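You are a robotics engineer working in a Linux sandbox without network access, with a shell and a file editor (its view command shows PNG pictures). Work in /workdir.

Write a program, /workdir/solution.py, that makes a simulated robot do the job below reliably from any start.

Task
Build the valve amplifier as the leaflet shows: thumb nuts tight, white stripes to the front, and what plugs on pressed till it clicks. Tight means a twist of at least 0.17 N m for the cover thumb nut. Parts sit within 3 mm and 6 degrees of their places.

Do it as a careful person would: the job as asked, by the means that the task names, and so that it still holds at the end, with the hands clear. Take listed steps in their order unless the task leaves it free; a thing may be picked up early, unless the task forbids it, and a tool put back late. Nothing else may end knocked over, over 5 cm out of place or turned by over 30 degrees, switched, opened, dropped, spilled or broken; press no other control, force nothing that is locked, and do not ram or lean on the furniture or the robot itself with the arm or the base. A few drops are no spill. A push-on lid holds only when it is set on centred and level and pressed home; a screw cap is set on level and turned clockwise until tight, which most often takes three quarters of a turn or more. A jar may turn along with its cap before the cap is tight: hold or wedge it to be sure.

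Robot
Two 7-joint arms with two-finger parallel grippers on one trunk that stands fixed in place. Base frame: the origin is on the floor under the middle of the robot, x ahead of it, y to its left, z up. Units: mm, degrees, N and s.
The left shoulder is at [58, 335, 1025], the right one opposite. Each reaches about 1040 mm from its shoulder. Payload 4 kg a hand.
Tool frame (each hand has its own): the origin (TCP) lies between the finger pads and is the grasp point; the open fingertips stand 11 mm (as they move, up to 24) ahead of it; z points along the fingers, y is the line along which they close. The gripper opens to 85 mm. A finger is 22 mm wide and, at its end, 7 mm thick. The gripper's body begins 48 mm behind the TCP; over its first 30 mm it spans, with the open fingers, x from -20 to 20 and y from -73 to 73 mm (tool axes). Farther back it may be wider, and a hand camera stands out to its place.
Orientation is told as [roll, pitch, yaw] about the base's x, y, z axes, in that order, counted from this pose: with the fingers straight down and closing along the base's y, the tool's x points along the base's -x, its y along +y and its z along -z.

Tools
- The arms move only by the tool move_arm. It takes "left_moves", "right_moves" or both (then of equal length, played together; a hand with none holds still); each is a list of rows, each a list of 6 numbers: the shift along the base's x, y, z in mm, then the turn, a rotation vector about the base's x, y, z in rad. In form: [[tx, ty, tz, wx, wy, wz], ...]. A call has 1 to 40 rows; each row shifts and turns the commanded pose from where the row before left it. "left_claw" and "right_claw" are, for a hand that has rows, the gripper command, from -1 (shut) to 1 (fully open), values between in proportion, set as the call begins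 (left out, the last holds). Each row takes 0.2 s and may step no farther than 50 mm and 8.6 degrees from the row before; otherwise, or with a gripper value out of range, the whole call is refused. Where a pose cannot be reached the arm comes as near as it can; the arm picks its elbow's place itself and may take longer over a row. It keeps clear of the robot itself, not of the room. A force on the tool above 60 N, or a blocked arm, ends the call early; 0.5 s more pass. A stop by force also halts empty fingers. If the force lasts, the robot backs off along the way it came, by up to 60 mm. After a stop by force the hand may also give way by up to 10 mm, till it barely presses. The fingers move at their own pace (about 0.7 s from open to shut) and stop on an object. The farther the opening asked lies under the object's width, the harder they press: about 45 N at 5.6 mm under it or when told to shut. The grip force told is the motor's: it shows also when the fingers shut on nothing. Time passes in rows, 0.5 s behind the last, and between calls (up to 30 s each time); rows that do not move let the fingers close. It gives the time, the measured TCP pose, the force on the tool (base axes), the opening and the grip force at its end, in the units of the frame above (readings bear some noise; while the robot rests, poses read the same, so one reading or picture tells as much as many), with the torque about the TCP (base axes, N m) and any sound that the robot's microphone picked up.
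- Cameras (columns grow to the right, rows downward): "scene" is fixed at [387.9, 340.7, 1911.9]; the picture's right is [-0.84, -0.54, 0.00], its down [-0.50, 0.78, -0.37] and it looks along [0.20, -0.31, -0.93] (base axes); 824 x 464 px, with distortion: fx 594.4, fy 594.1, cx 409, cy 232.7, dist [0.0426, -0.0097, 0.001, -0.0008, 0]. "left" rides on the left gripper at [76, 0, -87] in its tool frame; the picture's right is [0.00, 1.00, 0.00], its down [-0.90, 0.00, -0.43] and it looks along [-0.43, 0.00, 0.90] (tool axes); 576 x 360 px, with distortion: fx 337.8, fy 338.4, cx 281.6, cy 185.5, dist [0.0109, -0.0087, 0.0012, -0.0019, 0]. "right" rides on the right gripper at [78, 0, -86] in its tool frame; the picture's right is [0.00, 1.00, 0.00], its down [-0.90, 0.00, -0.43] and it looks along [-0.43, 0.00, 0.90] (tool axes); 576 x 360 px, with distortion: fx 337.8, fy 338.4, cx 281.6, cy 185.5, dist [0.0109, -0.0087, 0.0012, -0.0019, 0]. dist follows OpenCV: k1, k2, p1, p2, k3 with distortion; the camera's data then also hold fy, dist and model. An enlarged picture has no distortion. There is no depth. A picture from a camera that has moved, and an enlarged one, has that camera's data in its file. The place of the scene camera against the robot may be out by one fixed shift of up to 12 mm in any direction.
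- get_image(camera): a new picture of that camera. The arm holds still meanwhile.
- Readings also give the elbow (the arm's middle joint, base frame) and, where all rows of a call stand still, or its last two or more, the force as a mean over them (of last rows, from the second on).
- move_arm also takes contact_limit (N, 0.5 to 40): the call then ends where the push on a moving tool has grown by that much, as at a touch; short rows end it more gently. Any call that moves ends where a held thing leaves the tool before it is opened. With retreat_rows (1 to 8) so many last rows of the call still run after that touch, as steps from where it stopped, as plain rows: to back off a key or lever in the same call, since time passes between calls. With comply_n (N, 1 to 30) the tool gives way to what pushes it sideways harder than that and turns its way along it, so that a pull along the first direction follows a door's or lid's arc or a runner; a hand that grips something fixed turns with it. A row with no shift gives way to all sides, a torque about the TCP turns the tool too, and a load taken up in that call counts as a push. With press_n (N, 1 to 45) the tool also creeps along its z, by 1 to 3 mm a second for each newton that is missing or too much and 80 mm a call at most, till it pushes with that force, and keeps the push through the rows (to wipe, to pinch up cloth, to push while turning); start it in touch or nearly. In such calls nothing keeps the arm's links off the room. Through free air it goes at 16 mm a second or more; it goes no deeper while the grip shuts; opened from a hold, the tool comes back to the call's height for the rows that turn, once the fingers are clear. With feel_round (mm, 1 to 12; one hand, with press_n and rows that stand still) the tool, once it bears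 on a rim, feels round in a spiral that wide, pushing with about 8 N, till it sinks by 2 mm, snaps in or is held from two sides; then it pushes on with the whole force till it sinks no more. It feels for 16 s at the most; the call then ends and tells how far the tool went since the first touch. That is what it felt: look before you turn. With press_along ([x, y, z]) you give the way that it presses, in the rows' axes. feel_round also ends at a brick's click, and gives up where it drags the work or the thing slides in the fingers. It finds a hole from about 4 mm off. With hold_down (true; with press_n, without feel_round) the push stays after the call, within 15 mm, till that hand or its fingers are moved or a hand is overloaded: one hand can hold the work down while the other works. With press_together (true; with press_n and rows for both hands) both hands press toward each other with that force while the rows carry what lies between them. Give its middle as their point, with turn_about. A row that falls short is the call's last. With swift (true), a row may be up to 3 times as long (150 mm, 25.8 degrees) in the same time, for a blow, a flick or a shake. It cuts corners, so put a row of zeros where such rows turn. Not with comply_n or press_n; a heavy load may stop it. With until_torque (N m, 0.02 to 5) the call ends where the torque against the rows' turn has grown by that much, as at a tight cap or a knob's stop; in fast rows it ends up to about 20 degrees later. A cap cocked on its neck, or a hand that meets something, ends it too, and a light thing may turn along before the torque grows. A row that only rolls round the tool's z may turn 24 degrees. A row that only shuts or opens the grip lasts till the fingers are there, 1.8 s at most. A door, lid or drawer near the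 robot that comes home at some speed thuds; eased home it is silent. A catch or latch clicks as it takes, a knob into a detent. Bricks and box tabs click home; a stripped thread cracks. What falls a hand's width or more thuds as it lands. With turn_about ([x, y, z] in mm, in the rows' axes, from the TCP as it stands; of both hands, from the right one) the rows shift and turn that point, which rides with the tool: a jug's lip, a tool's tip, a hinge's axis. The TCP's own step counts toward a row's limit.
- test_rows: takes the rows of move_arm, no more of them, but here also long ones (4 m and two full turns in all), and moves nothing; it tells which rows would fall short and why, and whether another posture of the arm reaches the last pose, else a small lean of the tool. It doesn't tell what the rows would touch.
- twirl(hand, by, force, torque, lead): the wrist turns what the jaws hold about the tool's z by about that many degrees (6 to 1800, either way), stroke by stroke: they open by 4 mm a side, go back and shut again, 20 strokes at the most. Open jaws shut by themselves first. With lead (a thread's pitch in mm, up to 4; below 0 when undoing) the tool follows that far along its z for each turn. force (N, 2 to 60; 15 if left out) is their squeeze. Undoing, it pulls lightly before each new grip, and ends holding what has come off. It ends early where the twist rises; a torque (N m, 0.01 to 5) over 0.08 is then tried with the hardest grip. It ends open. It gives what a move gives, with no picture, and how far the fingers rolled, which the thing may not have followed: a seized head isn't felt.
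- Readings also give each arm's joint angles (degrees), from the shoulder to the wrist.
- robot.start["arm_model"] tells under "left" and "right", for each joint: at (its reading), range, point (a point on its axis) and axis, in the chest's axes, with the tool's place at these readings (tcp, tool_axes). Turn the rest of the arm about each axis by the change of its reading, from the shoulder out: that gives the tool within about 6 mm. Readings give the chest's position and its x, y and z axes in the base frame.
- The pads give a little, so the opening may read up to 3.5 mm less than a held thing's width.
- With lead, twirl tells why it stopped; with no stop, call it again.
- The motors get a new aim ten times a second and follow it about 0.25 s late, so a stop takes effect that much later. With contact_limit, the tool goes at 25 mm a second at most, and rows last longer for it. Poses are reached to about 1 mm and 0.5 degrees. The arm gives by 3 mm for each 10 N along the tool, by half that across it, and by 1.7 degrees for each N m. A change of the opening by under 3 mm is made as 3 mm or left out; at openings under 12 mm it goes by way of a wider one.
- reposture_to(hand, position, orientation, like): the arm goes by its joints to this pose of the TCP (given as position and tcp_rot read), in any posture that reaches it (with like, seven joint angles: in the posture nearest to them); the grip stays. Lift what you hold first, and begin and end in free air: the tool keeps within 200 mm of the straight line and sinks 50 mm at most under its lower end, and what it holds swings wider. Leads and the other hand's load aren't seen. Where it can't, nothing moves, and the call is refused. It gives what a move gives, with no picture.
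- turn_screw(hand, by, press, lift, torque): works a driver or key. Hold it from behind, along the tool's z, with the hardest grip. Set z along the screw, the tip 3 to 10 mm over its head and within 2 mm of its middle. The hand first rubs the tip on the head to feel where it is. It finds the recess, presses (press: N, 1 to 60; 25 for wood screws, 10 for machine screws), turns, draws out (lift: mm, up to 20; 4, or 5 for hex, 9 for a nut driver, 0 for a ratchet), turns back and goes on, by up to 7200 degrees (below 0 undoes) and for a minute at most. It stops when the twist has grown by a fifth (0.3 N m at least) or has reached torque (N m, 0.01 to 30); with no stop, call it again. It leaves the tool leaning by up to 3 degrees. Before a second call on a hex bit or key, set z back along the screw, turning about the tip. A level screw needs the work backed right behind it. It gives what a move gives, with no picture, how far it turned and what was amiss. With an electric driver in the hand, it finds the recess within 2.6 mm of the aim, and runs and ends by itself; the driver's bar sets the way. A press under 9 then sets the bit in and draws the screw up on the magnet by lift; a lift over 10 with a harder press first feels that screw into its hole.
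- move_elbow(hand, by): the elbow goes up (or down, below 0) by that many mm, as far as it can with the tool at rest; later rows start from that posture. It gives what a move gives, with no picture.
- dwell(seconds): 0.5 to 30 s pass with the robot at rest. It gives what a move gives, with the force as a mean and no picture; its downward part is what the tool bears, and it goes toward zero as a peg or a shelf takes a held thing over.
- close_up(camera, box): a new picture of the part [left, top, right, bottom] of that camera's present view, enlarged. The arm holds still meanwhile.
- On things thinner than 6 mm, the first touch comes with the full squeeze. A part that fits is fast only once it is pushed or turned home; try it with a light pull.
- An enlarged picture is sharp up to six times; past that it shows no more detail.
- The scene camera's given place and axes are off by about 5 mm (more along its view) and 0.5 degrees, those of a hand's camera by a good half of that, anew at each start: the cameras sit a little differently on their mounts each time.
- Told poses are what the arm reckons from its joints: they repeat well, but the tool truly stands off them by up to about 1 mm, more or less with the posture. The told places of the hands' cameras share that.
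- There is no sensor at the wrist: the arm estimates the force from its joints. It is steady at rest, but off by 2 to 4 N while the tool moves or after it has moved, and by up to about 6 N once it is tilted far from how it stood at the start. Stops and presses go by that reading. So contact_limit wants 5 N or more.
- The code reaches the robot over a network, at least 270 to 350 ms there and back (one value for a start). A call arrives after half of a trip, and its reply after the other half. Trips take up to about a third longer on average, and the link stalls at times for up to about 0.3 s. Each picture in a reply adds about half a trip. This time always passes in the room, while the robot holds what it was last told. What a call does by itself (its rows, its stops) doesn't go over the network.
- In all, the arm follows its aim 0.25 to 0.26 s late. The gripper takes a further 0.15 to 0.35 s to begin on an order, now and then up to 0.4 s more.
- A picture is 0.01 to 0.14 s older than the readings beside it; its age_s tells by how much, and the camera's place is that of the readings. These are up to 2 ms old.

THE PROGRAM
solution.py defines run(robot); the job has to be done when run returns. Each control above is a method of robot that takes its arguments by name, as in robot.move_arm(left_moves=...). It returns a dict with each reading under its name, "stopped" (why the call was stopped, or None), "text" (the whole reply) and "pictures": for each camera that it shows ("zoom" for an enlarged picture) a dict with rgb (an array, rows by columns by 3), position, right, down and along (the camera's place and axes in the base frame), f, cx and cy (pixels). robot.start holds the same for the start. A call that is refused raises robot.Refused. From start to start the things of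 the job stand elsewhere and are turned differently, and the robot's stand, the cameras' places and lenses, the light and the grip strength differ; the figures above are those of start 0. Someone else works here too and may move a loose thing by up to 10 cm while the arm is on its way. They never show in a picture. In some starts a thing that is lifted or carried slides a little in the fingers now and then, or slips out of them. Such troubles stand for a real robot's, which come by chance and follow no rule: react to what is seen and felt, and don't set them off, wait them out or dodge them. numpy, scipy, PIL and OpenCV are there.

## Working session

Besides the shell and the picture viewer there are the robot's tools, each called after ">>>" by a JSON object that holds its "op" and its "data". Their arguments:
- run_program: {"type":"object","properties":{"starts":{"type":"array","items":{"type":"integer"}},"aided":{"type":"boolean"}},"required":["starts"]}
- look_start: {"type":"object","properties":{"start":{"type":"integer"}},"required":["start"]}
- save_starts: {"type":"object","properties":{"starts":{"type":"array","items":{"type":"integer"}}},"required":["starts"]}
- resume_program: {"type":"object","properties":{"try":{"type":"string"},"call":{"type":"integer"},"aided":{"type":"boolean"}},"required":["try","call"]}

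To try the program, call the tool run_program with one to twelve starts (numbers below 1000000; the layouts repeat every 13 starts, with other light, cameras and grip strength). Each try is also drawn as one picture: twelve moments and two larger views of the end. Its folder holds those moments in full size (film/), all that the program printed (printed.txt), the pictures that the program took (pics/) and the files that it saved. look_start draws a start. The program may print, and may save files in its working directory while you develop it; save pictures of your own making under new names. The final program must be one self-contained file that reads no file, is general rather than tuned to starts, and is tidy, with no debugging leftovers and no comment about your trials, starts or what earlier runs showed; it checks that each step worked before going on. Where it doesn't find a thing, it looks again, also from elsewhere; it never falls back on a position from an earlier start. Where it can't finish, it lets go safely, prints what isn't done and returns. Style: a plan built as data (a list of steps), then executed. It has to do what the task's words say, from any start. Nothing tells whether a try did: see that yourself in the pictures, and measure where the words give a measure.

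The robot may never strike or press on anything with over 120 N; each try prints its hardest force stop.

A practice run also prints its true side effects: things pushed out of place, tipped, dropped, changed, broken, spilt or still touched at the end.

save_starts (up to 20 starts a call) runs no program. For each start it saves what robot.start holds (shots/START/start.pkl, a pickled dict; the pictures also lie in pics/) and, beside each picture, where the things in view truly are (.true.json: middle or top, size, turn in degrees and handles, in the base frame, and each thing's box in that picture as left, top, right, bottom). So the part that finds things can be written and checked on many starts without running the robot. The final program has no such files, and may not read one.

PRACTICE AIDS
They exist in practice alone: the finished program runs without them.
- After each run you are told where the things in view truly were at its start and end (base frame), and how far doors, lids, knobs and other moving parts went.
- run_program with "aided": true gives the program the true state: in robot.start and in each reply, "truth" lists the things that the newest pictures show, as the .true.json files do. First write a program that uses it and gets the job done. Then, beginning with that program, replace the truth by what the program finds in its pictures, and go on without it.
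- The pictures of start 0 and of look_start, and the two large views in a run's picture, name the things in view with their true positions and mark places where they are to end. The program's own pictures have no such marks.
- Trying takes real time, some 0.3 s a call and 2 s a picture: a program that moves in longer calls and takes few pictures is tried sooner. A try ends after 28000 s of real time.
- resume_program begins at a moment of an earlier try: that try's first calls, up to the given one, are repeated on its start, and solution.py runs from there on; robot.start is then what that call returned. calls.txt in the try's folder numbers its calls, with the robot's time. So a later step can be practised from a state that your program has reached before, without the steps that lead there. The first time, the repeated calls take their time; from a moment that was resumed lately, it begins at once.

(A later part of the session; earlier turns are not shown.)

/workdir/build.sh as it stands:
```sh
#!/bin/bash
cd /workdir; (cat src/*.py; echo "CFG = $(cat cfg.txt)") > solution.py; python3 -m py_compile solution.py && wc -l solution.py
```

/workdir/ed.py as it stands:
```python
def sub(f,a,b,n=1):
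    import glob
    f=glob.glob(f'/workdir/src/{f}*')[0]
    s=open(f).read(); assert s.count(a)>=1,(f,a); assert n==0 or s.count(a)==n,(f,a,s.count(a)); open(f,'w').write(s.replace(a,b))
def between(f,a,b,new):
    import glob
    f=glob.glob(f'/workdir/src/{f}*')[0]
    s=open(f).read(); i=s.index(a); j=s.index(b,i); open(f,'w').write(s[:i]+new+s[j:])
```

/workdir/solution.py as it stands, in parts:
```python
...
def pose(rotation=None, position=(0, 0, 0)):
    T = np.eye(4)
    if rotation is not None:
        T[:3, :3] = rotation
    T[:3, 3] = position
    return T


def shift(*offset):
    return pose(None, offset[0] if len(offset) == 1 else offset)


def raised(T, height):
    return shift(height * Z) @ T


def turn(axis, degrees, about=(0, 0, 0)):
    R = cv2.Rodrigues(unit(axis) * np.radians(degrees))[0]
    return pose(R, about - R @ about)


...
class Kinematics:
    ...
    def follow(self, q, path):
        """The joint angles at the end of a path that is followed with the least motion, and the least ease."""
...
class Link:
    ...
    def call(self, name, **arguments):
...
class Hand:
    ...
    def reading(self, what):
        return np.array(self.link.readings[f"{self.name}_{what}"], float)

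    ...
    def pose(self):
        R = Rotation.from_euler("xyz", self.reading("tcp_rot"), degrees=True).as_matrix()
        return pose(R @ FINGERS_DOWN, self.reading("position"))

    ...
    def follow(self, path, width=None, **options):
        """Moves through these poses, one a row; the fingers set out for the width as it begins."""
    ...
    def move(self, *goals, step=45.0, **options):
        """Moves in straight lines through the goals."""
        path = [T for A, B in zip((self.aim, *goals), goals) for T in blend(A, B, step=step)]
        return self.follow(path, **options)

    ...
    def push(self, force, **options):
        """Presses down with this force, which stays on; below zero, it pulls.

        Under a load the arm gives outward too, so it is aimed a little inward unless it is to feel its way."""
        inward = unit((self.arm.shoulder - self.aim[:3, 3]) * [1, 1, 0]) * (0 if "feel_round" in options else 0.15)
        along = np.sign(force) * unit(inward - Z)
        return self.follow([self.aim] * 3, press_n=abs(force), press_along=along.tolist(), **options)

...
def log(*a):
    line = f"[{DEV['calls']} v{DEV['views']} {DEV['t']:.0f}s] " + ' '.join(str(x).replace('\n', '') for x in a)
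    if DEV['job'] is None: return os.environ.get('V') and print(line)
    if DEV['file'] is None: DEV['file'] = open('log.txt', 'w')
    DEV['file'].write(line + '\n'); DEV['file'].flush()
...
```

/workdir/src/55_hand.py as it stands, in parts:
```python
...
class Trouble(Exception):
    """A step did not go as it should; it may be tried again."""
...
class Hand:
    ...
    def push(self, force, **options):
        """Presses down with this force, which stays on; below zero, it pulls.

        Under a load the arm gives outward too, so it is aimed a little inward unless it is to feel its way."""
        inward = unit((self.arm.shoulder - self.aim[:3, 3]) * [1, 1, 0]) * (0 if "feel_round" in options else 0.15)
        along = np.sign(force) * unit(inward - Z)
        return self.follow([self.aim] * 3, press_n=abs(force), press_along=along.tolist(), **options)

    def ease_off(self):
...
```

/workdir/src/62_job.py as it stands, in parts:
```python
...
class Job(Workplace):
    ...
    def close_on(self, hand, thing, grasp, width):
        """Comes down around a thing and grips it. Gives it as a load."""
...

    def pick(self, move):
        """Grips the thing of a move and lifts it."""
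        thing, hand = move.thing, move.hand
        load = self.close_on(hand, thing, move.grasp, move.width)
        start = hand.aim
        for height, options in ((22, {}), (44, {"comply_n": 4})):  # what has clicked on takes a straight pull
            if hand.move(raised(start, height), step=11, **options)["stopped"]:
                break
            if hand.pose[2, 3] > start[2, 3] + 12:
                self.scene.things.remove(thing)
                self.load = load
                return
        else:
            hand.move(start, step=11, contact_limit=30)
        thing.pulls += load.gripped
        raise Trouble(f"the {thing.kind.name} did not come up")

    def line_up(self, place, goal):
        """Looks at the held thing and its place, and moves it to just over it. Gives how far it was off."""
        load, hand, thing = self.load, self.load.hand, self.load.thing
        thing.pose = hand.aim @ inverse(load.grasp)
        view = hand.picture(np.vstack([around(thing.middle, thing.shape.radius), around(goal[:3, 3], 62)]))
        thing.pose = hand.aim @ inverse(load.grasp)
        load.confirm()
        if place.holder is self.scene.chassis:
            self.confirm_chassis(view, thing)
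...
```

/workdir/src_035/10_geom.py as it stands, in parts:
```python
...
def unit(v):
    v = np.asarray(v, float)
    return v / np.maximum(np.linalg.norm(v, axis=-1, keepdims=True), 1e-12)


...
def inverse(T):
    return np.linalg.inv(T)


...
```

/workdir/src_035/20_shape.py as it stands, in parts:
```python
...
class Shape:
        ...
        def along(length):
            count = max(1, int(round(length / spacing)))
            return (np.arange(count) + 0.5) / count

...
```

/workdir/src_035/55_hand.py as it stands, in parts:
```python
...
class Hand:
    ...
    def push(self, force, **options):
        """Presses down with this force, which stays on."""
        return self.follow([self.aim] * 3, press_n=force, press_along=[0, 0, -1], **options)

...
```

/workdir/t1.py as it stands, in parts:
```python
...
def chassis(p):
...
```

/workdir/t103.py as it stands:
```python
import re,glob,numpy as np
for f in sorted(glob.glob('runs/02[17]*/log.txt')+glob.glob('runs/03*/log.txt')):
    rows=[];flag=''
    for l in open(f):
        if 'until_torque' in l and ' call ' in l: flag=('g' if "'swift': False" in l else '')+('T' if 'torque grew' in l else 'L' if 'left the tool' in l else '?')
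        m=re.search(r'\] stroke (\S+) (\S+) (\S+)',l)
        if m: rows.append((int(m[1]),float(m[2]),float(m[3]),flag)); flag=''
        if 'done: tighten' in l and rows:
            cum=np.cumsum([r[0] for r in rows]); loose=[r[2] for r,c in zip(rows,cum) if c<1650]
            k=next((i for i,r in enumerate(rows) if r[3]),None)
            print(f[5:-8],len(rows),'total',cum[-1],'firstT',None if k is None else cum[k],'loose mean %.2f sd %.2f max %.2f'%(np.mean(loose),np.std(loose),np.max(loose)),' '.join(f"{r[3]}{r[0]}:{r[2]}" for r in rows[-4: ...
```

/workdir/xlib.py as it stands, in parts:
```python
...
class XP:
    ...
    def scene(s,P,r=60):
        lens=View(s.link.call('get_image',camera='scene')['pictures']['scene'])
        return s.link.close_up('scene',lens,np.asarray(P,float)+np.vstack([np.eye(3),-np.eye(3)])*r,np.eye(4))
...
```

```bash
cd /workdir && for d in runs/037_*; do echo == $d; grep -E "PULL|blocked|pop" $d/log.txt | sed -E 's/ q \[[^]]*\]//; s/.(press_)?along.: \[[^]]*\]//' | cut -c1-150; done
```

```text
== runs/037_start199
[72 v33 161s] PULL power valve 10 0.0 [  2.9   2.1 -14.5] True
[73 v33 163s] PULL power valve 15 0.0 [  1.4  -0.7 -13.5] True
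[74 v33 164s]   call move_arm {'press_n': 20, } None ['heard: pop'] [1.6, 1.5, -0.5] 27.8 []
[74 v33 164s] PULL power valve 20 27.3 [ 1.6  1.5 -0.5] False
[138 v55 276s] PULL driver valve 10 0.0 [  1.1  -0.2 -14.7] True
[139 v55 277s] PULL driver valve 15 0.0 [ -0.4  -0.2 -15.7] True
[140 v55 279s]   call move_arm {'press_n': 20, } None ['heard: pop'] [1.6, -0.1, -1.2] 25.9 []
[140 v55 279s] PULL driver valve 20 11.7 [ 1.6 -0.1 -1.2] False
[228 v85 450s] PULL knob 10 0.0 [ -1.2   2.5 -15.4] True
[229 v85 452s] PULL knob 15 0.0 [ -1.3   2.5 -15.3] True
[230 v85 453s] PULL knob 20 0.0 [ -1.2   3.3 -20.2] True
[231 v85 455s] PULL knob 26 0.3 [ -2.3   4.3 -20.6] True
[232 v85 456s] PULL knob 33 0.2 [  1.4   6.8 -21.2] True
[233 v85 458s]   call move_arm {'press_n': 45, } None ['heard: pop'] [-0.2, 0.6, 1.0] 25.5 []
[233 v85 458s] PULL knob 45 47.9 [-0.2  0.6  1. ] False
== runs/037_start205
[70 v31 169s] PULL power valve 10 0.1 [-3.8  1.  -7.9] True
[71 v31 171s] PULL power valve 15 0.2 [-2.8  1.4 -8.5] True
[72 v31 172s] PULL power valve 20 0.4 [-2.   2.4 -8.5] True
[73 v31 174s]   call move_arm {'press_n': 26, } stopped in row 3 (left hand): the arm was blocked; the commanded pose is now the measured one [] [-3.2
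[73 v31 174s] PULL power valve 26 0.5 [-3.2  2.8 -3.4] True
[74 v31 176s] PULL power valve 33 0.4 [-3.6  3.4 -7.9] True
[75 v31 178s]   call move_arm {'press_n': 45, } stopped in row 3 (left hand): the arm was blocked; the commanded pose is now the measured one [] [-5.4
[75 v31 178s] PULL power valve 45 0.5 [-5.4  4.7 -3.4] True
[126 v47 262s] PULL driver valve 10 0.1 [-2.4  0.9 -9.8] True
[127 v47 263s] PULL driver valve 15 0.1 [-2.6  1.1 -9.8] True
[128 v47 265s] PULL driver valve 20 0.2 [-2.7  2.1 -9.5] True
[129 v47 267s]   call move_arm {'press_n': 26, } stopped in row 3 (left hand): the arm was blocked; the commanded pose is now the measured one [] [-4.
[129 v47 267s] PULL driver valve 26 0.6 [-4.7  3.1  1.9] True
[130 v47 268s] PULL driver valve 33 0.7 [-1.8  1.9 -4.3] True
[131 v47 270s]   call move_arm {'press_n': 45, } stopped in row 3 (left hand): the arm was blocked; the commanded pose is now the measured one [] [-3.
[131 v47 270s] PULL driver valve 45 0.9 [-3.   2.4  1.1] True
[169 v58 340s] PULL knob 10 0.0 [  0.9   0.9 -13.4] True
[170 v58 342s] PULL knob 15 0.0 [ -0.1   0.4 -12.2] True
[171 v58 343s] PULL knob 20 0.0 [  1.2   3.4 -13.3] True
[172 v58 345s]   call move_arm {'press_n': 26, } stopped in row 3 (right hand): the arm was blocked; the commanded pose is now the measured one [] [-2
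[172 v58 345s] PULL knob 26 0.0 [-2.   0.1  1.7] True
[173 v58 346s] PULL knob 33 0.1 [ 0.7  3.2 -9.3] True
[174 v58 348s]   call move_arm {'press_n': 45, } stopped in row 3 (right hand): the arm was blocked; the commanded pose is now the measured one [] [-3
[174 v58 348s] PULL knob 45 0.1 [-3.8 -0.2  1. ] True
```

```bash
cd /workdir && python3 - <<'EOF'
from ed import *
between('90', "            for force in (10, 15, 20, 26, 33, 45):", "            if job.link.clicked: hand.push(3)", '''            start = hand.aim; c = thing.pose[:3, 3]
            def tell(what):
                r = job.link.call('get_image', camera='scene'); t = min(r['truth'], key=lambda t: np.linalg.norm(np.array(t['centre']) - thing.middle))
                log('PULL', kind.name, what, round(hand.pose[2, 3] - z, 1), hand.reading('force'), hand.reading('wrist_torque'), job.link.clicked, t['name'], t['centre'], t['yaw'], t['tilt'])
                return not job.link.clicked
            def about(axis, a): return shift(c) @ turn(axis, a) @ shift(-c) @ start
            def trials():
                tell('start')
                for a in (8, -8):
                    hand.move(about(Z, a), about(Z, a)); yield tell(f'twist {a}')
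                hand.move(start)
                hand.move(raised(start, 14), step=7); yield tell('pull')
                for axis in (start[:3, 1], np.cross(start[:3, 1], Z)):
                    hand.move(*(raised(about(axis, a), 14) for a in (4, -4, 0))); yield tell('rock')
                hand.move(start)
                for depth in (0, 8):
                    hand.follow([raised(start, -depth)] * 3 + [raised(start, 28)] * 2, swift=True); yield tell(f'yank {depth}')
                    hand.move(start)
            any(trials())
''')
EOF
./build.sh; grep -n "def between" -A8 ed.py | head -12; grep -n "if job.link.clicked: hand.push" solution.py | cut -c1-80
```

```text
2865 solution.py
5:def between(f,a,b,new):
6-    import glob
7-    f=glob.glob(f'/workdir/src/{f}*')[0]
8-    s=open(f).read(); i=s.index(a); j=s.index(b,i); open(f,'w').write(s[:i]+new+s[j:])
2857:            if job.link.clicked: hand.push(3); hand.grip(45); hand.rise(60)
```

>>> {"op": "run_program", "data": {"starts": [205], "aided": true}}

```text
start 205: the program ran to its end; ended at 584 s after 332 calls; force stops 0; side effects: none; picture: runs/038_start205/film.png
truly, at the start (base frame, mm): amplifier chassis middle [675.0, -48.0, 816.0], turned -178.0 degrees; transformer cover middle [821.0, -284.0, 785.0], turned -116.0 degrees; transformer cover middle [765.0, -393.0, 785.0], turned -105.0 degrees; rectifier valve middle [735.0, 335.0, 815.0], turned -65.0 degrees; power valve middle [575.0, 265.0, 808.0], turned -120.0 degrees; power valve middle [655.0, 335.0, 808.0], turned -80.0 degrees; power valve middle [655.0, 195.0, 808.0], turned -50.0 degrees; power valve middle [735.0, 265.0, 808.0], turned -105.0 degrees; driver valve middle [575.0, 195.0, 798.0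], turned -125.0 degrees; driver valve middle [655.0, 265.0, 798.0], turned -70.0 degrees; filter capacitor middle [722.0, 108.0, 776.0], turned 90.0 degrees; filter capacitor middle [669.0, 136.0, 776.0], turned -58.0 degrees; cover thumb nut middle [690.0, -235.0, 768.0], turned -90.0 degrees; cover thumb nut middle [690.0, -303.0, 768.0], turned -90.0 degrees; fuse carrier middle [654.0, -378.0, 770.0], turned -130.0 degrees; pointer knob middle [551.0, -232.0, 770.0], turned -150.0 degrees
truly, at the end (base frame, mm): amplifier chassis middle [674.0, -47.0, 816.0], turned -177.0 degrees; transformer cover middle [821.0, -284.0, 785.0], turned -116.0 degrees; transformer cover middle [765.0, -393.0, 785.0], turned -105.0 degrees; rectifier valve middle [735.0, 335.0, 815.0], turned -65.0 degrees; power valve middle [575.0, 265.0, 808.0], turned -120.0 degrees; power valve middle [655.0, 335.0, 808.0], turned -80.0 degrees; power valve middle [655.0, 196.0, 808.0], turned 180.0 degrees; power valve middle [734.0, -32.0, 856.0], turned -177.0 degrees; driver valve middle [792.0, 32.0, 846.0], turned -178.0 degrees; driver valve middle [655.0, 265.0, 798.0], turned -70.0 degrees; filter capacitor middle [722.0, 109.0, 776.0], turned 103.0 degrees; filter capacitor middle [669.0, 135.0, 776.0], turned -52.0 degrees; cover thumb nut middle [690.0, -235.0, 768.0], turned -90.0 degrees; cover thumb nut middle [690.0, -303.0, 768.0], turned -90.0 degrees; fuse carrier middle [654.0, -378.0, 770.0], turned -130.0 degrees; pointer knob middle [613.0, 23.0, 824.0], turned -177.0 degrees
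  pulled
  pulled
```

```bash
cd /workdir && for d in runs/038_*; do echo == $d; grep -E "PULL|blocked|pop" $d/log.txt | sed -E 's/ q \[[^]]*\]//; s/.(press_)?along.: \[[^]]*\]//' | cut -c1-170; done
```

```text
== runs/038_start205
[74 v33 173s] PULL power valve start 0.0 [-2.4  1.   4.8] [ 0.1 -0.3  0.1] True power valve [736.0, -34.0, 856.0] -179.0 0
[76 v33 175s] PULL power valve twist 8 2.6 [-3.3  2.8  6.1] [ 0.3 -0.2 -0.5] True power valve [736.0, -34.0, 856.0] -179.0 0
[78 v33 177s] PULL power valve twist -8 3.1 [-8.1  1.8  8.3] [ 0.4 -0.3  1.1] True power valve [736.0, -34.0, 856.0] -179.0 0
[81 v33 180s] PULL power valve pull 3.1 [ -1.    1.  -10.8] [ 0.3 -0.3 -0.5] True power valve [736.0, -34.0, 856.0] -179.0 0
[83 v33 182s] PULL power valve rock 3.5 [-0.1  0.  -7.2] [ 0.7  0.2 -0.1] True power valve [736.0, -34.0, 856.0] -179.0 0
[84 v33 184s]   call move_arm {} None ['heard: pop'] [-1.9, 0.3, 6.7] 27.6 []
[85 v33 184s] PULL power valve rock 12.9 [-1.9  0.3  6.7] [0.4 0.2 0.2] False power valve [736.0, -35.0, 864.0] -178.0 0
[204 v74 388s] PULL driver valve start 0.0 [ 1.2 -1.3  1. ] [0.  0.2 0.2] True driver valve [795.0, 30.0, 846.0] -176.0 0
[206 v74 391s] PULL driver valve twist 8 -0.1 [-1.4  1.8 -0.5] [-0.6  0.2 -0.8] True driver valve [795.0, 30.0, 846.0] -176.0 0
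[208 v74 393s] PULL driver valve twist -8 -0.3 [ 0.8 -4.8  2.3] [-0.4  0.2  0.9] True driver valve [795.0, 30.0, 846.0] -176.0 0
[211 v74 395s] PULL driver valve pull 0.1 [ 6.3 -5.1 -9.7] [-0.5  0.1 -0.2] True driver valve [794.0, 30.0, 846.0] -176.0 0
[213 v74 397s] PULL driver valve rock 0.5 [ 2.2 -3.  -8.3] [-0.4  0.4  0.2] True driver valve [793.0, 32.0, 846.0] -176.0 0
[214 v74 400s]   call move_arm {} None ['heard: pop'] [-0.8, 0.2, 1.6] 26.5 []
[215 v74 400s] PULL driver valve rock 10.3 [-0.8  0.2  1.6] [ 0.1 -0.   0.2] False driver valve [793.0, 31.0, 856.0] -176.0 1
[310 v108 554s] PULL knob start 0.0 [-0.9  0.5  3.8] [-0.  -0.1  0.1] True pointer knob [613.0, 22.0, 824.0] -177.0 0
[312 v108 555s] PULL knob twist 8 0.0 [-1.6  1.   0.6] [-0.1 -0.  -0.4] True pointer knob [613.0, 22.0, 824.0] -176.0 0
[314 v108 557s] PULL knob twist -8 0.1 [-2.2  0.4  3.9] [ 0.1 -0.1  0.6] True pointer knob [613.0, 22.0, 824.0] -177.0 0
[317 v108 560s] PULL knob pull 0.4 [  5.8  -4.1 -17.4] [ 0.1 -0.3 -0.2] True pointer knob [613.0, 22.0, 824.0] -176.0 0
[319 v108 562s] PULL knob rock 0.7 [  7.8  -4.4 -16.8] [0.  0.1 0.3] True pointer knob [613.0, 22.0, 824.0] -177.0 0
[321 v108 564s] PULL knob rock 1.6 [  3.5  -3.  -14.3] [-0.2 -0.3  0.3] True pointer knob [613.0, 22.0, 824.0] -177.0 0
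[324 v108 567s] PULL knob yank 0 1.7 [ 10.8  -5.7 -20.4] [-0.4 -0.6  0.3] True pointer knob [613.0, 23.0, 824.0] -177.0 0
[327 v108 570s] PULL knob yank 8 1.7 [  9.6  -4.9 -19.8] [-0.4 -0.5  0.2] True pointer knob [613.0, 23.0, 824.0] -177.0 0
```

```bash
cd /workdir && cp src_035/90_dev.py src/90_dev.py && grep -n "def twist" -A8 src/10_geom.py && grep -n "def turn" -A4 src/10_geom.py && grep -n "def blend" -A16 src/10_geom.py && python3 - <<'EOF'
from ed import *
sub('55', '''"""Presses down with this force, which stays on; below zero, it pulls.''', '''"""Presses down with this force, which stays on.''')
sub('55', '''        along = np.sign(force) * unit(inward - Z)
        return self.follow([self.aim] * 3, press_n=abs(force), press_along=along.tolist(), **options)
''', '''        return self.follow([self.aim] * 3, press_n=force, press_along=unit(inward - Z).tolist(), **options)
''')
between('62', '    def pick(self, move):', '    def line_up(', '''    def pick(self, move):
        """Grips the thing of a move and lifts it. One that has clicked onto the chassis is rocked as it is pulled."""
        thing, hand = move.thing, move.hand
        load = self.close_on(hand, thing, move.grasp, move.width)
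        start, foot, pivot = hand.aim, shift(thing.pose[:3, 3]), unit(np.cross(hand.aim[:3, 1], Z))
        on_chassis = thing.upright and thing.pose[2, 3] > self.scene.chassis.pose[2, 3]
        for angles in [(), (4, -4), (7, -7)] if on_chassis else [()]:
            sways = [raised(foot @ turn(pivot, angle) @ inverse(foot) @ start, 14) for angle in angles]
            if hand.move(*sways, raised(start, 22), step=11)["stopped"]:
                break
            if hand.pose[2, 3] > start[2, 3] + 12:
                self.scene.things.remove(thing)
                self.load = load
                return
        else:
            hand.move(start, step=11)
        thing.pulls += load.gripped
        raise Trouble(f"the {thing.kind.name} did not come up")

''')
EOF
echo "dict(tries=12,limit=7500)" > cfg.txt; ./build.sh; grep -h "did not come up" runs/0[23]*/log.txt | wc -l; grep -h -B6 "comply_n': 4\|ply_n': 4" runs/0[23][1-5]*/log.txt | grep -E "ply_n': 4" | grep " mv " | cut -c1-120 | head -20
```

```text
46:def twist(step, about):
47-    """The motion of a shift step[:3] and a rotation vector step[3:] about a point."""
48-    R = cv2.Rodrigues(np.asarray(step[3:], float))[0]
49-    return pose(R, about - R @ about + step[:3])
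50-
51-
52-def inverse(T):
53-    return np.linalg.inv(T)
54-
41:def turn(axis, degrees, about=(0, 0, 0)):
42-    R = cv2.Rodrigues(unit(axis) * np.radians(degrees))[0]
43-    return pose(R, about - R @ about)
44-
45-
2835 solution.py
39
[403 v95 869s]     mv r 2 {'ply_n': 4} at [758.2 -76.4 887. ] err [  1.1   0.1 -44.2] 4.0 F [-0.4 -1.8  0.5] Mz 0.05 w 2
[414 v97 892s]     mv r 2 {'ply_n': 4} at [756.6 -71.  889.3] err [  1.6  -0.3 -41.9] 4.8 F [ 1.  -0.9  0.6] Mz -0.04 w 
[526 v135 1118s]     mv l 2 {'ply_n': 4} at [691.1  37.5 928.2] err [ 2.9 -1.   2.7] 1.6 F [-1.5  0.6  0. ] Mz 0.09 w 27
[323 v65 715s]     mv l 2 {'ply_n': 4} at [759.6  85.6 879.5] err [  1.  -1. -43.] 4.1 F [-2.2 -1.3 -2.1] Mz 0.11 w 30.0
[333 v67 737s]     mv l 2 {'ply_n': 4} at [759.   86.6 879.5] err [  0.4  -0.5 -43.8] 3.6 F [-0.9  1.8 -1.5] Mz -0.04 w 
[557 v152 1218s]     mv l 2 {'ply_n': 4} at [730.3 -33.4 889.5] err [ -0.4  -0.6 -43.1] 3.0 F [-1.9 -1.5  3.1] Mz 0.24 w
[569 v154 1249s]     mv r 2 {'ply_n': 4} at [736.5 -32.8 948.4] err [ 4.2  2.2 15.5] 0.9 F [-0.7 -0.2 12. ] Mz 0.09 w 29
```

```bash
cd /workdir && python3 - <<'EOF'
from ed import *
sub('62', "start, foot, pivot = hand.aim, shift(thing.pose[:3, 3]), unit(np.cross(hand.aim[:3, 1], Z))", "start, pivot = hand.aim, np.cross(hand.aim[:3, 1], Z)")
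sub('62', "raised(foot @ turn(pivot, angle) @ inverse(foot) @ start, 14)", "raised(turn(pivot, angle, thing.pose[:3, 3]) @ start, 14)")
EOF
./build.sh; grep -n "def blend" -A14 src/*.py | cut -c1-160 | head -20
```

```text
2835 solution.py
src/50_arm.py:21:def blend(A, B, long_way=False, step=45.0, step_angle=8.2):
src/50_arm.py-22-    """Evenly spaced poses from A (left out) to B: the z axis swings over while the tool rolls about it."""
src/50_arm.py-23-    over = swing(A[:3, 2], B[:3, 2])
src/50_arm.py-24-    roll = np.radians(heading((cv2.Rodrigues(over)[0] @ A[:3, :3]).T @ B[:3, 0]))
src/50_arm.py-25-    roll -= np.copysign(2 * np.pi, roll) * long_way
src/50_arm.py-26-    degrees = np.degrees(np.hypot(np.linalg.norm(over), roll))
src/50_arm.py-27-    count = max(1, int(np.ceil(max(distance(A, B) / step, degrees / step_angle))))
src/50_arm.py-28-    return [pose(cv2.Rodrigues(s * over)[0] @ A[:3, :3] @ cv2.Rodrigues(s * roll * Z)[0],
src/50_arm.py-29-                 A[:3, 3] + s * (B[:3, 3] - A[:3, 3])) for s in np.arange(1, count + 1) / count]
src/50_arm.py-30-
src/50_arm.py-31-
src/50_arm.py-32-def euler_zyz(R):
src/50_arm.py-33-    """Both sets of z-y-z angles (degrees) of these rotations, along a new first axis."""
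src/50_arm.py-34-    a = np.stack([np.arctan2(R[..., 1, 2], R[..., 0, 2]), np.arccos(np.clip(R[..., 2, 2], -1, 1)),
src/50_arm.py-35-                  np.arctan2(R[..., 2, 1], -R[..., 2, 0])], -1)Traceback (most recent call last):
  File "<stdin>", line 2, in <module>
  File "/workdir/ed.py", line 4, in sub
    s=open(f).read(); assert s.count(a)>=1,(f,a); assert n==0 or s.count(a)==n,(f,a,s.count(a)); open(f,'w').write(s.replace(a,b))
                             ^^^^^^^^^^^^^
AssertionError: ('/workdir/src/62_job.py', 'start, foot, pivot = hand.aim, shift(thing.pose[:3, 3]), unit(np.cross(hand.aim[:3, 1], Z))')
```

>>> {"op": "run_program", "data": {"starts": [208,210,214,216,217,218,220], "aided": true}}

```text
start 208: the program ran to its end; ended at 1253 s after 635 calls; force stops 0; side effects: none; picture: runs/039_start208/film.png
truly, at the start (base frame, mm): amplifier chassis middle [634.0, -67.0, 816.0], turned -92.0 degrees; transformer cover middle [790.0, -295.0, 785.0], turned -78.0 degrees; transformer cover middle [750.0, -380.0, 785.0], turned -120.0 degrees; rectifier valve middle [735.0, 285.0, 815.0], turned -65.0 degrees; power valve middle [575.0, 215.0, 808.0], turned -120.0 degrees; power valve middle [655.0, 285.0, 808.0], turned -80.0 degrees; power valve middle [655.0, 145.0, 808.0], turned -50.0 degrees; power valve middle [735.0, 215.0, 808.0], turned -105.0 degrees; driver valve middle [575.0, 145.0, 798.0], turned -125.0 degrees; driver valve middle [655.0, 215.0, 798.0], turned -70.0 degrees; filter capacitor middle [735.0, 145.0, 799.0], turned -60.0 degrees; filter capacitor middle [575.0, 285.0, 799.0], turned -115.0 degrees; cover thumb nut middle [690.0, -285.0, 768.0], turned -90.0 degrees; cover thumb nut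 middle [656.0, -351.0, 768.0], turned 156.0 degrees; fuse carrier middle [815.0, -387.0, 770.0], turned 106.0 degrees; pointer knob middle [612.0, -262.0, 770.0], turned 79.0 degrees
truly, at the end (base frame, mm): amplifier chassis middle [634.0, -67.0, 816.0], turned -92.0 degrees; transformer cover middle [701.0, 49.0, 835.0], turned -92.0 degrees; transformer cover middle [693.0, -186.0, 835.0], turned -92.0 degrees; rectifier valve middle [622.0, -67.0, 863.0], turned -92.0 degrees; power valve middle [626.0, 55.0, 856.0], turned -92.0 degrees; power valve middle [620.0, -128.0, 856.0], turned -92.0 degrees; power valve middle [618.0, -189.0, 856.0], turned -91.0 degrees; power valve middle [624.0, -6.0, 856.0], turned -91.0 degrees; driver valve middle [564.0, 57.0, 846.0], turned -92.0 degrees; driver valve middle [556.0, -187.0, 846.0], turned -93.0 degrees; filter capacitor middle [697.0, -17.0, 847.0], turned -90.0 degrees; filter capacitor middle [694.0, -121.0, 847.0], turned -92.0 degrees; cover thumb nut middle [699.0, 49.0, 867.0], turned -149.0 degrees; cover thumb nut middle [692.0, -187.0, 867.0], turned 147.0 degrees; fuse carrier middle [696.0, -69.0, 831.0], turned -92.0 degrees; pointer knob middle [564.0, -7.0, 824.0], turned -92.0 degrees

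start 210: the program ran to its end; ended at 1415 s after 665 calls; force stops 0; side effects: none; picture: runs/039_start210/film.png
truly, at the start (base frame, mm): amplifier chassis middle [700.0, -20.0, 816.0], turned -90.0 degrees; transformer cover middle [610.0, -269.0, 785.0], turned 116.0 degrees; transformer cover middle [790.0, -340.0, 785.0], turned -98.0 degrees; rectifier valve middle [735.0, 335.0, 815.0], turned -65.0 degrees; power valve middle [575.0, 265.0, 808.0], turned -120.0 degrees; power valve middle [655.0, 335.0, 808.0], turned -80.0 degrees; power valve middle [655.0, 195.0, 808.0], turned -50.0 degrees; power valve middle [735.0, 265.0, 808.0], turned -105.0 degrees; driver valve middle [575.0, 195.0, 798.0], turned -125.0 degrees; driver valve middle [655.0, 265.0, 798.0], turned -70.0 degrees; filter capacitor middle [712.0, 218.0, 776.0], turned -68.0 degrees; filter capacitor middle [575.0, 335.0, 799.0], turned -115.0 degrees; cover thumb nut middle [679.0, -234.0, 768.0], turned 125.0 degrees; cover thumb nut middle [686.0, -314.0, 768.0], turned 43.0 degrees; fuse carrier middle [630.0, -393.0, 770.0], turned 43.0 degrees; pointer knob middle [543.0, -116.0, 770.0], turned 124.0 degrees
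truly, at the end (base frame, mm): amplifier chassis middle [700.0, -20.0, 816.0], turned -90.0 degrees; transformer cover middle [763.0, 97.0, 835.0], turned 180.0 degrees; transformer cover middle [763.0, -137.0, 835.0], turned -90.0 degrees; rectifier valve middle [688.0, -20.0, 863.0], turned -90.0 degrees; power valve middle [688.0, 41.0, 856.0], turned -90.0 degrees; power valve middle [688.0, -81.0, 856.0], turned -90.0 degrees; power valve middle [688.0, -142.0, 856.0], turned -91.0 degrees; power valve middle [688.0, 102.0, 856.0], turned -90.0 degrees; driver valve middle [626.0, 102.0, 846.0], turned -90.0 degrees; driver valve middle [626.0, -142.0, 846.0], turned -90.0 degrees; filter capacitor middle [762.0, -72.0, 847.0], turned -89.0 degrees; filter capacitor middle [762.0, 32.0, 847.0], turned -90.0 degrees; cover thumb nut middle [762.0, 98.0, 867.0], turned 27.0 degrees; cover thumb nut middle [762.0, -138.0, 867.0], turned 1.0 degrees; fuse carrier middle [762.0, -20.0, 831.0], turned -89.0 degrees; pointer knob middle [628.0, 38.0, 824.0], turned -90.0 degrees

start 214: the program ran to its end; ended at 1796 s after 837 calls; force stops 0; side effects: none; picture: runs/039_start214/film.png
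truly, at the start (base frame, mm): amplifier chassis middle [700.0, -20.0, 816.0], turned -90.0 degrees; transformer cover middle [790.0, -245.0, 785.0], turned -78.0 degrees; transformer cover middle [810.0, -431.0, 783.0], turned 141.0 degrees; rectifier valve middle [735.0, 335.0, 815.0], turned -65.0 degrees; power valve middle [575.0, 265.0, 808.0], turned -120.0 degrees; power valve middle [655.0, 335.0, 808.0], turned -80.0 degrees; power valve middle [655.0, 195.0, 808.0], turned -50.0 degrees; power valve middle [759.0, 289.0, 776.0], turned 99.0 degrees; driver valve middle [575.0, 195.0, 798.0], turned -125.0 degrees; driver valve middle [655.0, 265.0, 798.0], turned -70.0 degrees; filter capacitor middle [711.0, 168.0, 776.0], turned -129.0 degrees; filter capacitor middle [621.0, 334.0, 776.0], turned -16.0 degrees; cover thumb nut middle [690.0, -235.0, 768.0], turned -90.0 degrees; cover thumb nut middle [690.0, -303.0, 768.0], turned -90.0 degrees; fuse carrier middle [576.0, -301.0, 770.0], turned -26.0 degrees; pointer knob middle [538.0, -64.0, 770.0], turned -87.0 degrees
truly, at the end (base frame, mm): amplifier chassis middle [700.0, -20.0, 816.0], turned -90.0 degrees; transformer cover middle [761.0, 99.0, 835.0], turned -89.0 degrees; transformer cover middle [763.0, -138.0, 835.0], turned 180.0 degrees; rectifier valve middle [688.0, -20.0, 863.0], turned -90.0 degrees; power valve middle [688.0, 102.0, 856.0], turned -90.0 degrees; power valve middle [688.0, 41.0, 856.0], turned -90.0 degrees; power valve middle [688.0, -81.0, 856.0], turned -90.0 degrees; power valve middle [688.0, -142.0, 856.0], turned -90.0 degrees; driver valve middle [626.0, 102.0, 846.0], turned -89.0 degrees; driver valve middle [626.0, -142.0, 846.0], turned -91.0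 degrees; filter capacitor middle [762.0, 32.0, 847.0], turned -89.0 degrees; filter capacitor middle [762.0, -72.0, 847.0], turned -90.0 degrees; cover thumb nut middle [762.0, 98.0, 867.0], turned -112.0 degrees; cover thumb nut middle [762.0, -138.0, 867.0], turned -64.0 degrees; fuse carrier middle [762.0, -20.0, 831.0], turned -121.0 degrees; pointer knob middle [628.0, 38.0, 824.0], turned -90.0 degrees
  the capacitor is not between the fingers as it was
  the capacitor is not between the fingers as it was
  the capacitor is not between the fingers as it was
  the left hand did not get through: stopped in row 6 (left hand): the held thing left the tool; the commanded pose is now the measured one

start 216: the program ran to its end; ended at 1558 s after 677 calls; force stops 0; side effects: none; picture: runs/039_start216/film.png
truly, at the start (base frame, mm): amplifier chassis middle [629.0, 27.0, 816.0], turned 84.0 degrees; transformer cover middle [738.0, -207.0, 785.0], turned -129.0 degrees; transformer cover middle [825.0, -306.0, 785.0], turned 146.0 degrees; rectifier valve middle [735.0, 385.0, 815.0], turned -65.0 degrees; power valve middle [575.0, 315.0, 808.0], turned -120.0 degrees; power valve middle [655.0, 385.0, 808.0], turned -80.0 degrees; power valve middle [655.0, 245.0, 808.0], turned -50.0 degrees; power valve middle [735.0, 315.0, 808.0], turned -105.0 degrees; driver valve middle [575.0, 245.0, 798.0], turned -125.0 degrees; driver valve middle [655.0, 315.0, 798.0], turned -70.0 degrees; filter capacitor middle [735.0, 245.0, 799.0], turned -60.0 degrees; filter capacitor middle [545.0, 411.0, 776.0], turned 109.0 degrees; cover thumb nut middle [690.0, -185.0, 768.0], turned -90.0 degrees; cover thumb nut middle [690.0, -253.0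, 768.0], turned -90.0 degrees; fuse carrier middle [626.0, -258.0, 770.0], turned 137.0 degrees; pointer knob middle [545.0, -226.0, 770.0], turned 73.0 degrees
truly, at the end (base frame, mm): amplifier chassis middle [629.0, 27.0, 816.0], turned 84.0 degrees; transformer cover middle [556.0, -84.0, 835.0], turned -97.0 degrees; transformer cover middle [580.0, 150.0, 835.0], turned 174.0 degrees; rectifier valve middle [641.0, 25.0, 863.0], turned 83.0 degrees; power valve middle [654.0, 147.0, 856.0], turned 85.0 degrees; power valve middle [648.0, 86.0, 856.0], turned 84.0 degrees; power valve middle [628.0, -96.0, 856.0], turned 84.0 degrees; power valve middle [634.0, -35.0, 856.0], turned 84.0 degrees; driver valve middle [690.0, -103.0, 846.0], turned 84.0 degrees; driver valve middle [716.0, 140.0, 846.0], turned 85.0 degrees; filter capacitor middle [562.0, -18.0, 847.0], turned 85.0 degrees; filter capacitor middle [573.0, 85.0, 847.0], turned 85.0 degrees; cover thumb nut middle [555.0, -84.0, 867.0], turned -119.0 degrees; cover thumb nut middle [580.0, 151.0, 867.0], turned -84.0 degrees; fuse carrier middle [567.0, 33.0, 831.0], turned 84.0 degrees; pointer knob middle [694.0, -39.0, 824.0], turned 84.0 degrees
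  the fuse carrier sits badly between the fingers
  the knob sits badly between the fingers

start 217: the program ran to its end; ended at 1696 s after 863 calls; force stops 0; side effects: none; picture: runs/039_start217/film.png
truly, at the start (base frame, mm): amplifier chassis middle [700.0, -20.0, 816.0], turned -90.0 degrees; transformer cover middle [737.0, -248.0, 785.0], turned -125.0 degrees; transformer cover middle [745.0, -438.0, 781.0], turned 73.0 degrees; rectifier valve middle [735.0, 335.0, 815.0], turned -65.0 degrees; power valve middle [575.0, 265.0, 808.0], turned -120.0 degrees; power valve middle [655.0, 335.0, 808.0], turned -80.0 degrees; power valve middle [655.0, 195.0, 808.0], turned -50.0 degrees; power valve middle [735.0, 265.0, 808.0], turned -105.0 degrees; driver valve middle [575.0, 195.0, 798.0], turned -125.0 degrees; driver valve middle [655.0, 265.0, 798.0], turned -70.0 degrees; filter capacitor middle [692.0, 180.0, 776.0], turned 140.0 degrees; filter capacitor middle [539.0, 525.0, 765.0], turned -76.0 degrees; cover thumb nut middle [690.0, -235.0, 768.0], turned -90.0 degrees; cover thumb nut middle [690.0, -303.0, 768.0], turned -90.0 degrees; fuse carrier middle [616.0, -429.0, 759.0], turned -168.0 degrees; pointer knob middle [545.0, -33.0, 770.0], turned -148.0 degrees
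truly, at the end (base frame, mm): amplifier chassis middle [700.0, -20.0, 816.0], turned -90.0 degrees; transformer cover middle [761.0, 99.0, 835.0], turned -180.0 degrees; transformer cover middle [762.0, -138.0, 835.0], turned 90.0 degrees; rectifier valve middle [688.0, -20.0, 863.0], turned -90.0 degrees; power valve middle [688.0, -81.0, 856.0], turned -90.0 degrees; power valve middle [688.0, 41.0, 856.0], turned -90.0 degrees; power valve middle [688.0, -142.0, 856.0], turned -90.0 degrees; power valve middle [688.0, 102.0, 856.0], turned -92.0 degrees; driver valve middle [626.0, 102.0, 846.0], turned -92.0 degrees; driver valve middle [626.0, -142.0, 846.0], turned -89.0 degrees; filter capacitor middle [762.0, -72.0, 847.0], turned -91.0 degrees; filter capacitor middle [762.0, 32.0, 847.0], turned -90.0 degrees; cover thumb nut middle [762.0, 98.0, 867.0], turned -106.0 degrees; cover thumb nut middle [762.0, -138.0, 867.0], turned -120.0 degrees; fuse carrier middle [762.0, -20.0, 831.0], turned -166.0 degrees; pointer knob middle [628.0, 38.0, 824.0], turned -90.0 degrees
  the fingers did not close on the fuse carrier
  the fuse carrier sits badly between the fingers

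start 218: the program ran to its end; ended at 1620 s after 808 calls; force stops 0; side effects: none; picture: runs/039_start218/film.png
truly, at the start (base frame, mm): amplifier chassis middle [675.0, -48.0, 816.0], turned -178.0 degrees; transformer cover middle [821.0, -284.0, 785.0], turned -116.0 degrees; transformer cover middle [765.0, -393.0, 785.0], turned -105.0 degrees; rectifier valve middle [735.0, 335.0, 815.0], turned -65.0 degrees; power valve middle [575.0, 265.0, 808.0], turned -120.0 degrees; power valve middle [655.0, 335.0, 808.0], turned -80.0 degrees; power valve middle [655.0, 195.0, 808.0], turned -50.0 degrees; power valve middle [735.0, 265.0, 808.0], turned -105.0 degrees; driver valve middle [575.0, 195.0, 798.0], turned -125.0 degrees; driver valve middle [655.0, 265.0, 798.0], turned -70.0 degrees; filter capacitor middle [722.0, 108.0, 776.0], turned 79.0 degrees; filter capacitor middle [669.0, 136.0, 776.0], turned -58.0 degrees; cover thumb nut middle [690.0, -235.0, 768.0], turned -90.0 degrees; cover thumb nut middle [690.0, -303.0, 768.0], turned -90.0 degrees; fuse carrier middle [654.0, -378.0, 770.0], turned -130.0 degrees; pointer knob middle [551.0, -232.0, 770.0], turned -150.0 degrees
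truly, at the end (base frame, mm): amplifier chassis middle [675.0, -48.0, 816.0], turned -178.0 degrees; transformer cover middle [796.0, -106.0, 835.0], turned -88.0 degrees; transformer cover middle [561.0, -114.0, 835.0], turned -89.0 degrees; rectifier valve middle [675.0, -36.0, 863.0], turned -176.0 degrees; power valve middle [553.0, -40.0, 856.0], turned -177.0 degrees; power valve middle [736.0, -34.0, 856.0], turned -179.0 degrees; power valve middle [614.0, -38.0, 856.0], turned -179.0 degrees; power valve middle [797.0, -32.0, 856.0], turned -178.0 degrees; driver valve middle [551.0, 22.0, 846.0], turned -178.0 degrees; driver valve middle [795.0, 30.0, 846.0], turned -178.0 degrees; filter capacitor middle [625.0, -112.0, 847.0], turned -177.0 degrees; filter capacitor middle [729.0, -108.0, 847.0], turned -179.0 degrees; cover thumb nut middle [795.0, -106.0, 867.0], turned -123.0 degrees; cover thumb nut middle [559.0, -114.0, 867.0], turned -82.0 degrees; fuse carrier middle [677.0, -110.0, 831.0], turned 151.0 degrees; pointer knob middle [731.0, 26.0, 824.0], turned -178.0 degrees
  the right hand did not get through: stopped in row 9 (right hand): the held thing left the tool; the commanded pose is now the measured one
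  the fuse carrier sits badly between the fingers

start 220: the program ran to its end; ended at 1708 s after 772 calls; force stops 0; side effects: none; picture: runs/039_start220/film.png
truly, at the start (base frame, mm): amplifier chassis middle [700.0, 30.0, 816.0], turned -90.0 degrees; transformer cover middle [825.0, -382.0, 782.0], turned -152.0 degrees; transformer cover middle [748.0, -231.0, 785.0], turned -10.0 degrees; rectifier valve middle [735.0, 385.0, 815.0], turned -65.0 degrees; power valve middle [575.0, 315.0, 808.0], turned -120.0 degrees; power valve middle [655.0, 385.0, 808.0], turned -80.0 degrees; power valve middle [655.0, 245.0, 808.0], turned -50.0 degrees; power valve middle [706.0, 296.0, 776.0], turned -6.0 degrees; driver valve middle [575.0, 245.0, 798.0], turned -125.0 degrees; driver valve middle [655.0, 315.0, 798.0], turned -70.0 degrees; filter capacitor middle [735.0, 245.0, 799.0], turned -60.0 degrees; filter capacitor middle [522.0, 505.0, 765.0], turned 128.0 degrees; cover thumb nut middle [690.0, -185.0, 768.0], turned -90.0 degrees; cover thumb nut middle [690.0, -253.0, 768.0], turned -90.0 degrees; fuse carrier middle [698.0, -365.0, 770.0], turned 159.0 degrees; pointer knob middle [546.0, -259.0, 770.0], turned 168.0 degrees
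truly, at the end (base frame, mm): amplifier chassis middle [700.0, 30.0, 816.0], turned -90.0 degrees; transformer cover middle [763.0, -88.0, 835.0], turned -180.0 degrees; transformer cover middle [763.0, 148.0, 835.0], turned -90.0 degrees; rectifier valve middle [688.0, 30.0, 863.0], turned -91.0 degrees; power valve middle [688.0, -31.0, 856.0], turned -92.0 degrees; power valve middle [688.0, 91.0, 856.0], turned -90.0 degrees; power valve middle [688.0, 152.0, 856.0], turned -90.0 degrees; power valve middle [688.0, -92.0, 856.0], turned -90.0 degrees; driver valve middle [626.0, 152.0, 846.0], turned -90.0 degrees; driver valve middle [626.0, -92.0, 846.0], turned -92.0 degrees; filter capacitor middle [762.0, 82.0, 847.0], turned -89.0 degrees; filter capacitor middle [762.0, -22.0, 847.0], turned -90.0 degrees; cover thumb nut middle [762.0, 148.0, 867.0], turned -137.0 degrees; cover thumb nut middle [762.0, -88.0, 867.0], turned -120.0 degrees; fuse carrier middle [762.0, 30.0, 831.0], turned -120.0 degrees; pointer knob middle [628.0, 30.0, 824.0], turned -90.0 degrees
  the fuse carrier sits badly between the fingers
```

```bash
cd /workdir && grep -n "def pick" -A20 src/62_job.py | cut -c1-140; diff <(sed '$d' runs/039_start208/solution.py) <(cat src/*.py) | head; rm -rf src_039; cp -r src src_039; for d in runs/039_*; do echo "== $d"; grep -E "PRINT|FAILED|OUT OF|nudge|thud|crack" $d/log.txt | grep -v "PRINT done" | cut -c1-130 | head -12; grep "check knob" $d/log.txt | awk '{print $NF}' | tr '\n' ' '; echo; done; python3 t103.py | grep ^039 | cut -c1-150; python3 t105.py 039 2>/dev/null | head -12 | cut -c1-160
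```

```text
119:    def pick(self, move):
120-        """Grips the thing of a move and lifts it."""
121-        thing, hand = move.thing, move.hand
122-        load = self.close_on(hand, thing, move.grasp, move.width)
123-        start = hand.aim
124-        for height, options in ((22, {}), (44, {"comply_n": 4})):  # what has clicked on takes a straight pull
125-            if hand.move(raised(start, height), step=11, **options)["stopped"]:
126-                break
127-            if hand.pose[2, 3] > start[2, 3] + 12:
128-                self.scene.things.remove(thing)
129-                self.load = load
130-                return
131-        else:
132-            hand.move(start, step=11, contact_limit=30)
133-        thing.pulls += load.gripped
134-        raise Trouble(f"the {thing.kind.name} did not come up")
135-
136-    def line_up(self, place, goal):
137-        """Looks at the held thing and its place, and moves it to just over it. Gives how far it was off."""
138-        load, hand, thing = self.load, self.load.hand, self.load.thing
139-        thing.pose = hand.aim @ inverse(load.grasp)
== runs/039_start208
-0.9 -0.1 0.4 
== runs/039_start210
0.1 0.0 -0.1 
== runs/039_start214
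[365 v80 831s] PRINT   the capacitor is not between the fingers as it was
[369 v81 841s] PRINT   the capacitor is not between the fingers as it was
[373 v82 854s] PRINT   the capacitor is not between the fingers as it was
[613 v171 1377s] PRINT   the left hand did not get through: stopped in row 6 (left hand): the held thing left the tool; the comman
-0.2 -0.3 0.3 
== runs/039_start216
[190 v43 493s] PRINT   the fuse carrier sits badly between the fingers
[626 v194 1441s] PRINT   the knob sits badly between the fingers
0.4 -0.7 -0.1 
== runs/039_start217
[265 v47 606s] PRINT   the fingers did not close on the fuse carrier
[280 v51 638s] PRINT   the fuse carrier sits badly between the fingers
-0.3 0.1 -0.5 
== runs/039_start218
[179 v36 378s]   call move_arm {} stopped in row 9 (right hand): the held thing left the tool; the commanded pose is now the measu
[179 v36 378s] PRINT   the right hand did not get through: stopped in row 9 (right hand): the held thing left the tool; the comman
[257 v48 576s] PRINT   the fuse carrier sits badly between the fingers
-0.2 -0.5 -0.1 
== runs/039_start220
[278 v45 646s] PRINT   the fuse carrier sits badly between the fingers
0.5 0.4 -0.2 
039_start208 15 total 2198 firstT 2198 loose mean 0.03 sd 0.05 max 0.11 155:0.04 155:-0.02 155:0.4 gT28:0.41
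039_start208 9 total 2244 firstT 2221 loose mean -0.02 sd 0.03 max 0.04 295:0.03 295:-0.01 T156:0.5 gT23:0.48
039_start210 18 total 2100 firstT 2071 loose mean 0.02 sd 0.04 max 0.08 125:0.03 125:0.02 T71:0.63 gT29:0.87
039_start210 18 total 2252 firstT 2204 loose mean 0.03 sd 0.08 max 0.15 135:0.13 135:0.06 T44:0.36 gT48:0.65
039_start214 19 total 2138 firstT 2070 loose mean 0.07 sd 0.08 max 0.21 125:0.14 T70:0.11 gT32:0.7 gT36:0.32
039_start214 17 total 2180 firstT 2180 loose mean 0.03 sd 0.05 max 0.15 135:-0.02 135:0.19 135:0.28 gT20:0.59
039_start216 9 total 2217 firstT 2207 loose mean 0.09 sd 0.11 max 0.24 295:0.05 295:0.07 T142:0.58 gT10:0.42
039_start216 9 total 2230 firstT 2190 loose mean -0.04 sd 0.11 max 0.10 295:0.01 295:0.01 T125:0.28 gT40:0.35
039_start217 18 total 2153 firstT 2153 loose mean 0.02 sd 0.04 max 0.11 125:-0.04 125:0.2 125:0.59 gT28:0.51
039_start217 18 total 2220 firstT 2188 loose mean 0.01 sd 0.06 max 0.15 135:0.03 135:0.1 T28:0.51 gT32:0.58
039_start218 22 total 2226 firstT 2208 loose mean 0.03 sd 0.08 max 0.16 105:0.18 105:-0.01 T108:0.45 gT18:0.44
039_start218 9 total 2223 firstT 2209 loose mean 0.02 sd 0.10 max 0.13 295:0.05 295:0.06 T144:0.45 gT14:0.42
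039_start220 17 total 2181 firstT 2165 loose mean -0.02 sd 0.04 max 0.07 135:0.02 135:0.1 T140:0.42 gT16:0.37
039_start220 22 total 2127 firstT 1438 loose mean 0.09 sd 0.11 max 0.26 125:0.01 125:0.25 T110:0.59 gT24:0.4
fuse carrier 7 reach Fr Ft Fz dr dt dz [713.08  -0.24  -0.23  20.57  -0.52   0.01 -11.43] [70.82  3.22  1.38  3.66  0.44  0.21  2.53]
capacitor 14 reach Fr Ft Fz dr dt dz [743.91  -0.66   0.23  26.59  -0.7   -0.01  -1.69] [67.85  1.93  0.38  5.1   0.39  0.31  0.29]
rectifier 7 reach Fr Ft Fz dr dt dz [703.45   1.33   0.07  25.39  -0.32   0.43  -1.51] [21.16  2.25  0.8   7.5   0.8   0.68  0.3 ]
power valve 28 reach Fr Ft Fz dr dt dz [706.23   0.23   0.29  28.49  -0.37   0.09  -1.45] [53.83  1.79  0.87  6.05  0.53  0.29  0.2 ]
driver valve 14 reach Fr Ft Fz dr dt dz [676.16  -1.44   0.42  25.09  -0.31   0.04  -1.46] [69.83  1.73  0.8   5.94  0.47  0.34  0.26]
knob 21 reach Fr Ft Fz dr dt dz [654.43  -0.27  -0.14  24.47  -0.48   0.06  -1.72] [49.75  1.89  1.06  6.7   0.39  0.27  0.89]
84 twist change rms 0.63
corr with |twist|: tilt reach |Fr| |Ft| Fz |dr| |dt| |dz| [-0.05 -0.09  0.1   0.18 -0.09 -0.05  0.3   0.01]
[[ 20.   718.04   3.78   0.44  16.7    0.97   1.13  -1.9    2.5 ]
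 [  0.   571.04   3.45   0.23  26.6   -0.18  -0.31  -2.4    1.8 ]
 [ 20.   749.27   1.97   2.48  30.8   -0.58   0.7   -1.6    1.7 ]
 [ 30.   748.44   0.41   1.    34.5   -0.58  -0.03  -1.7    1.6 ]
```

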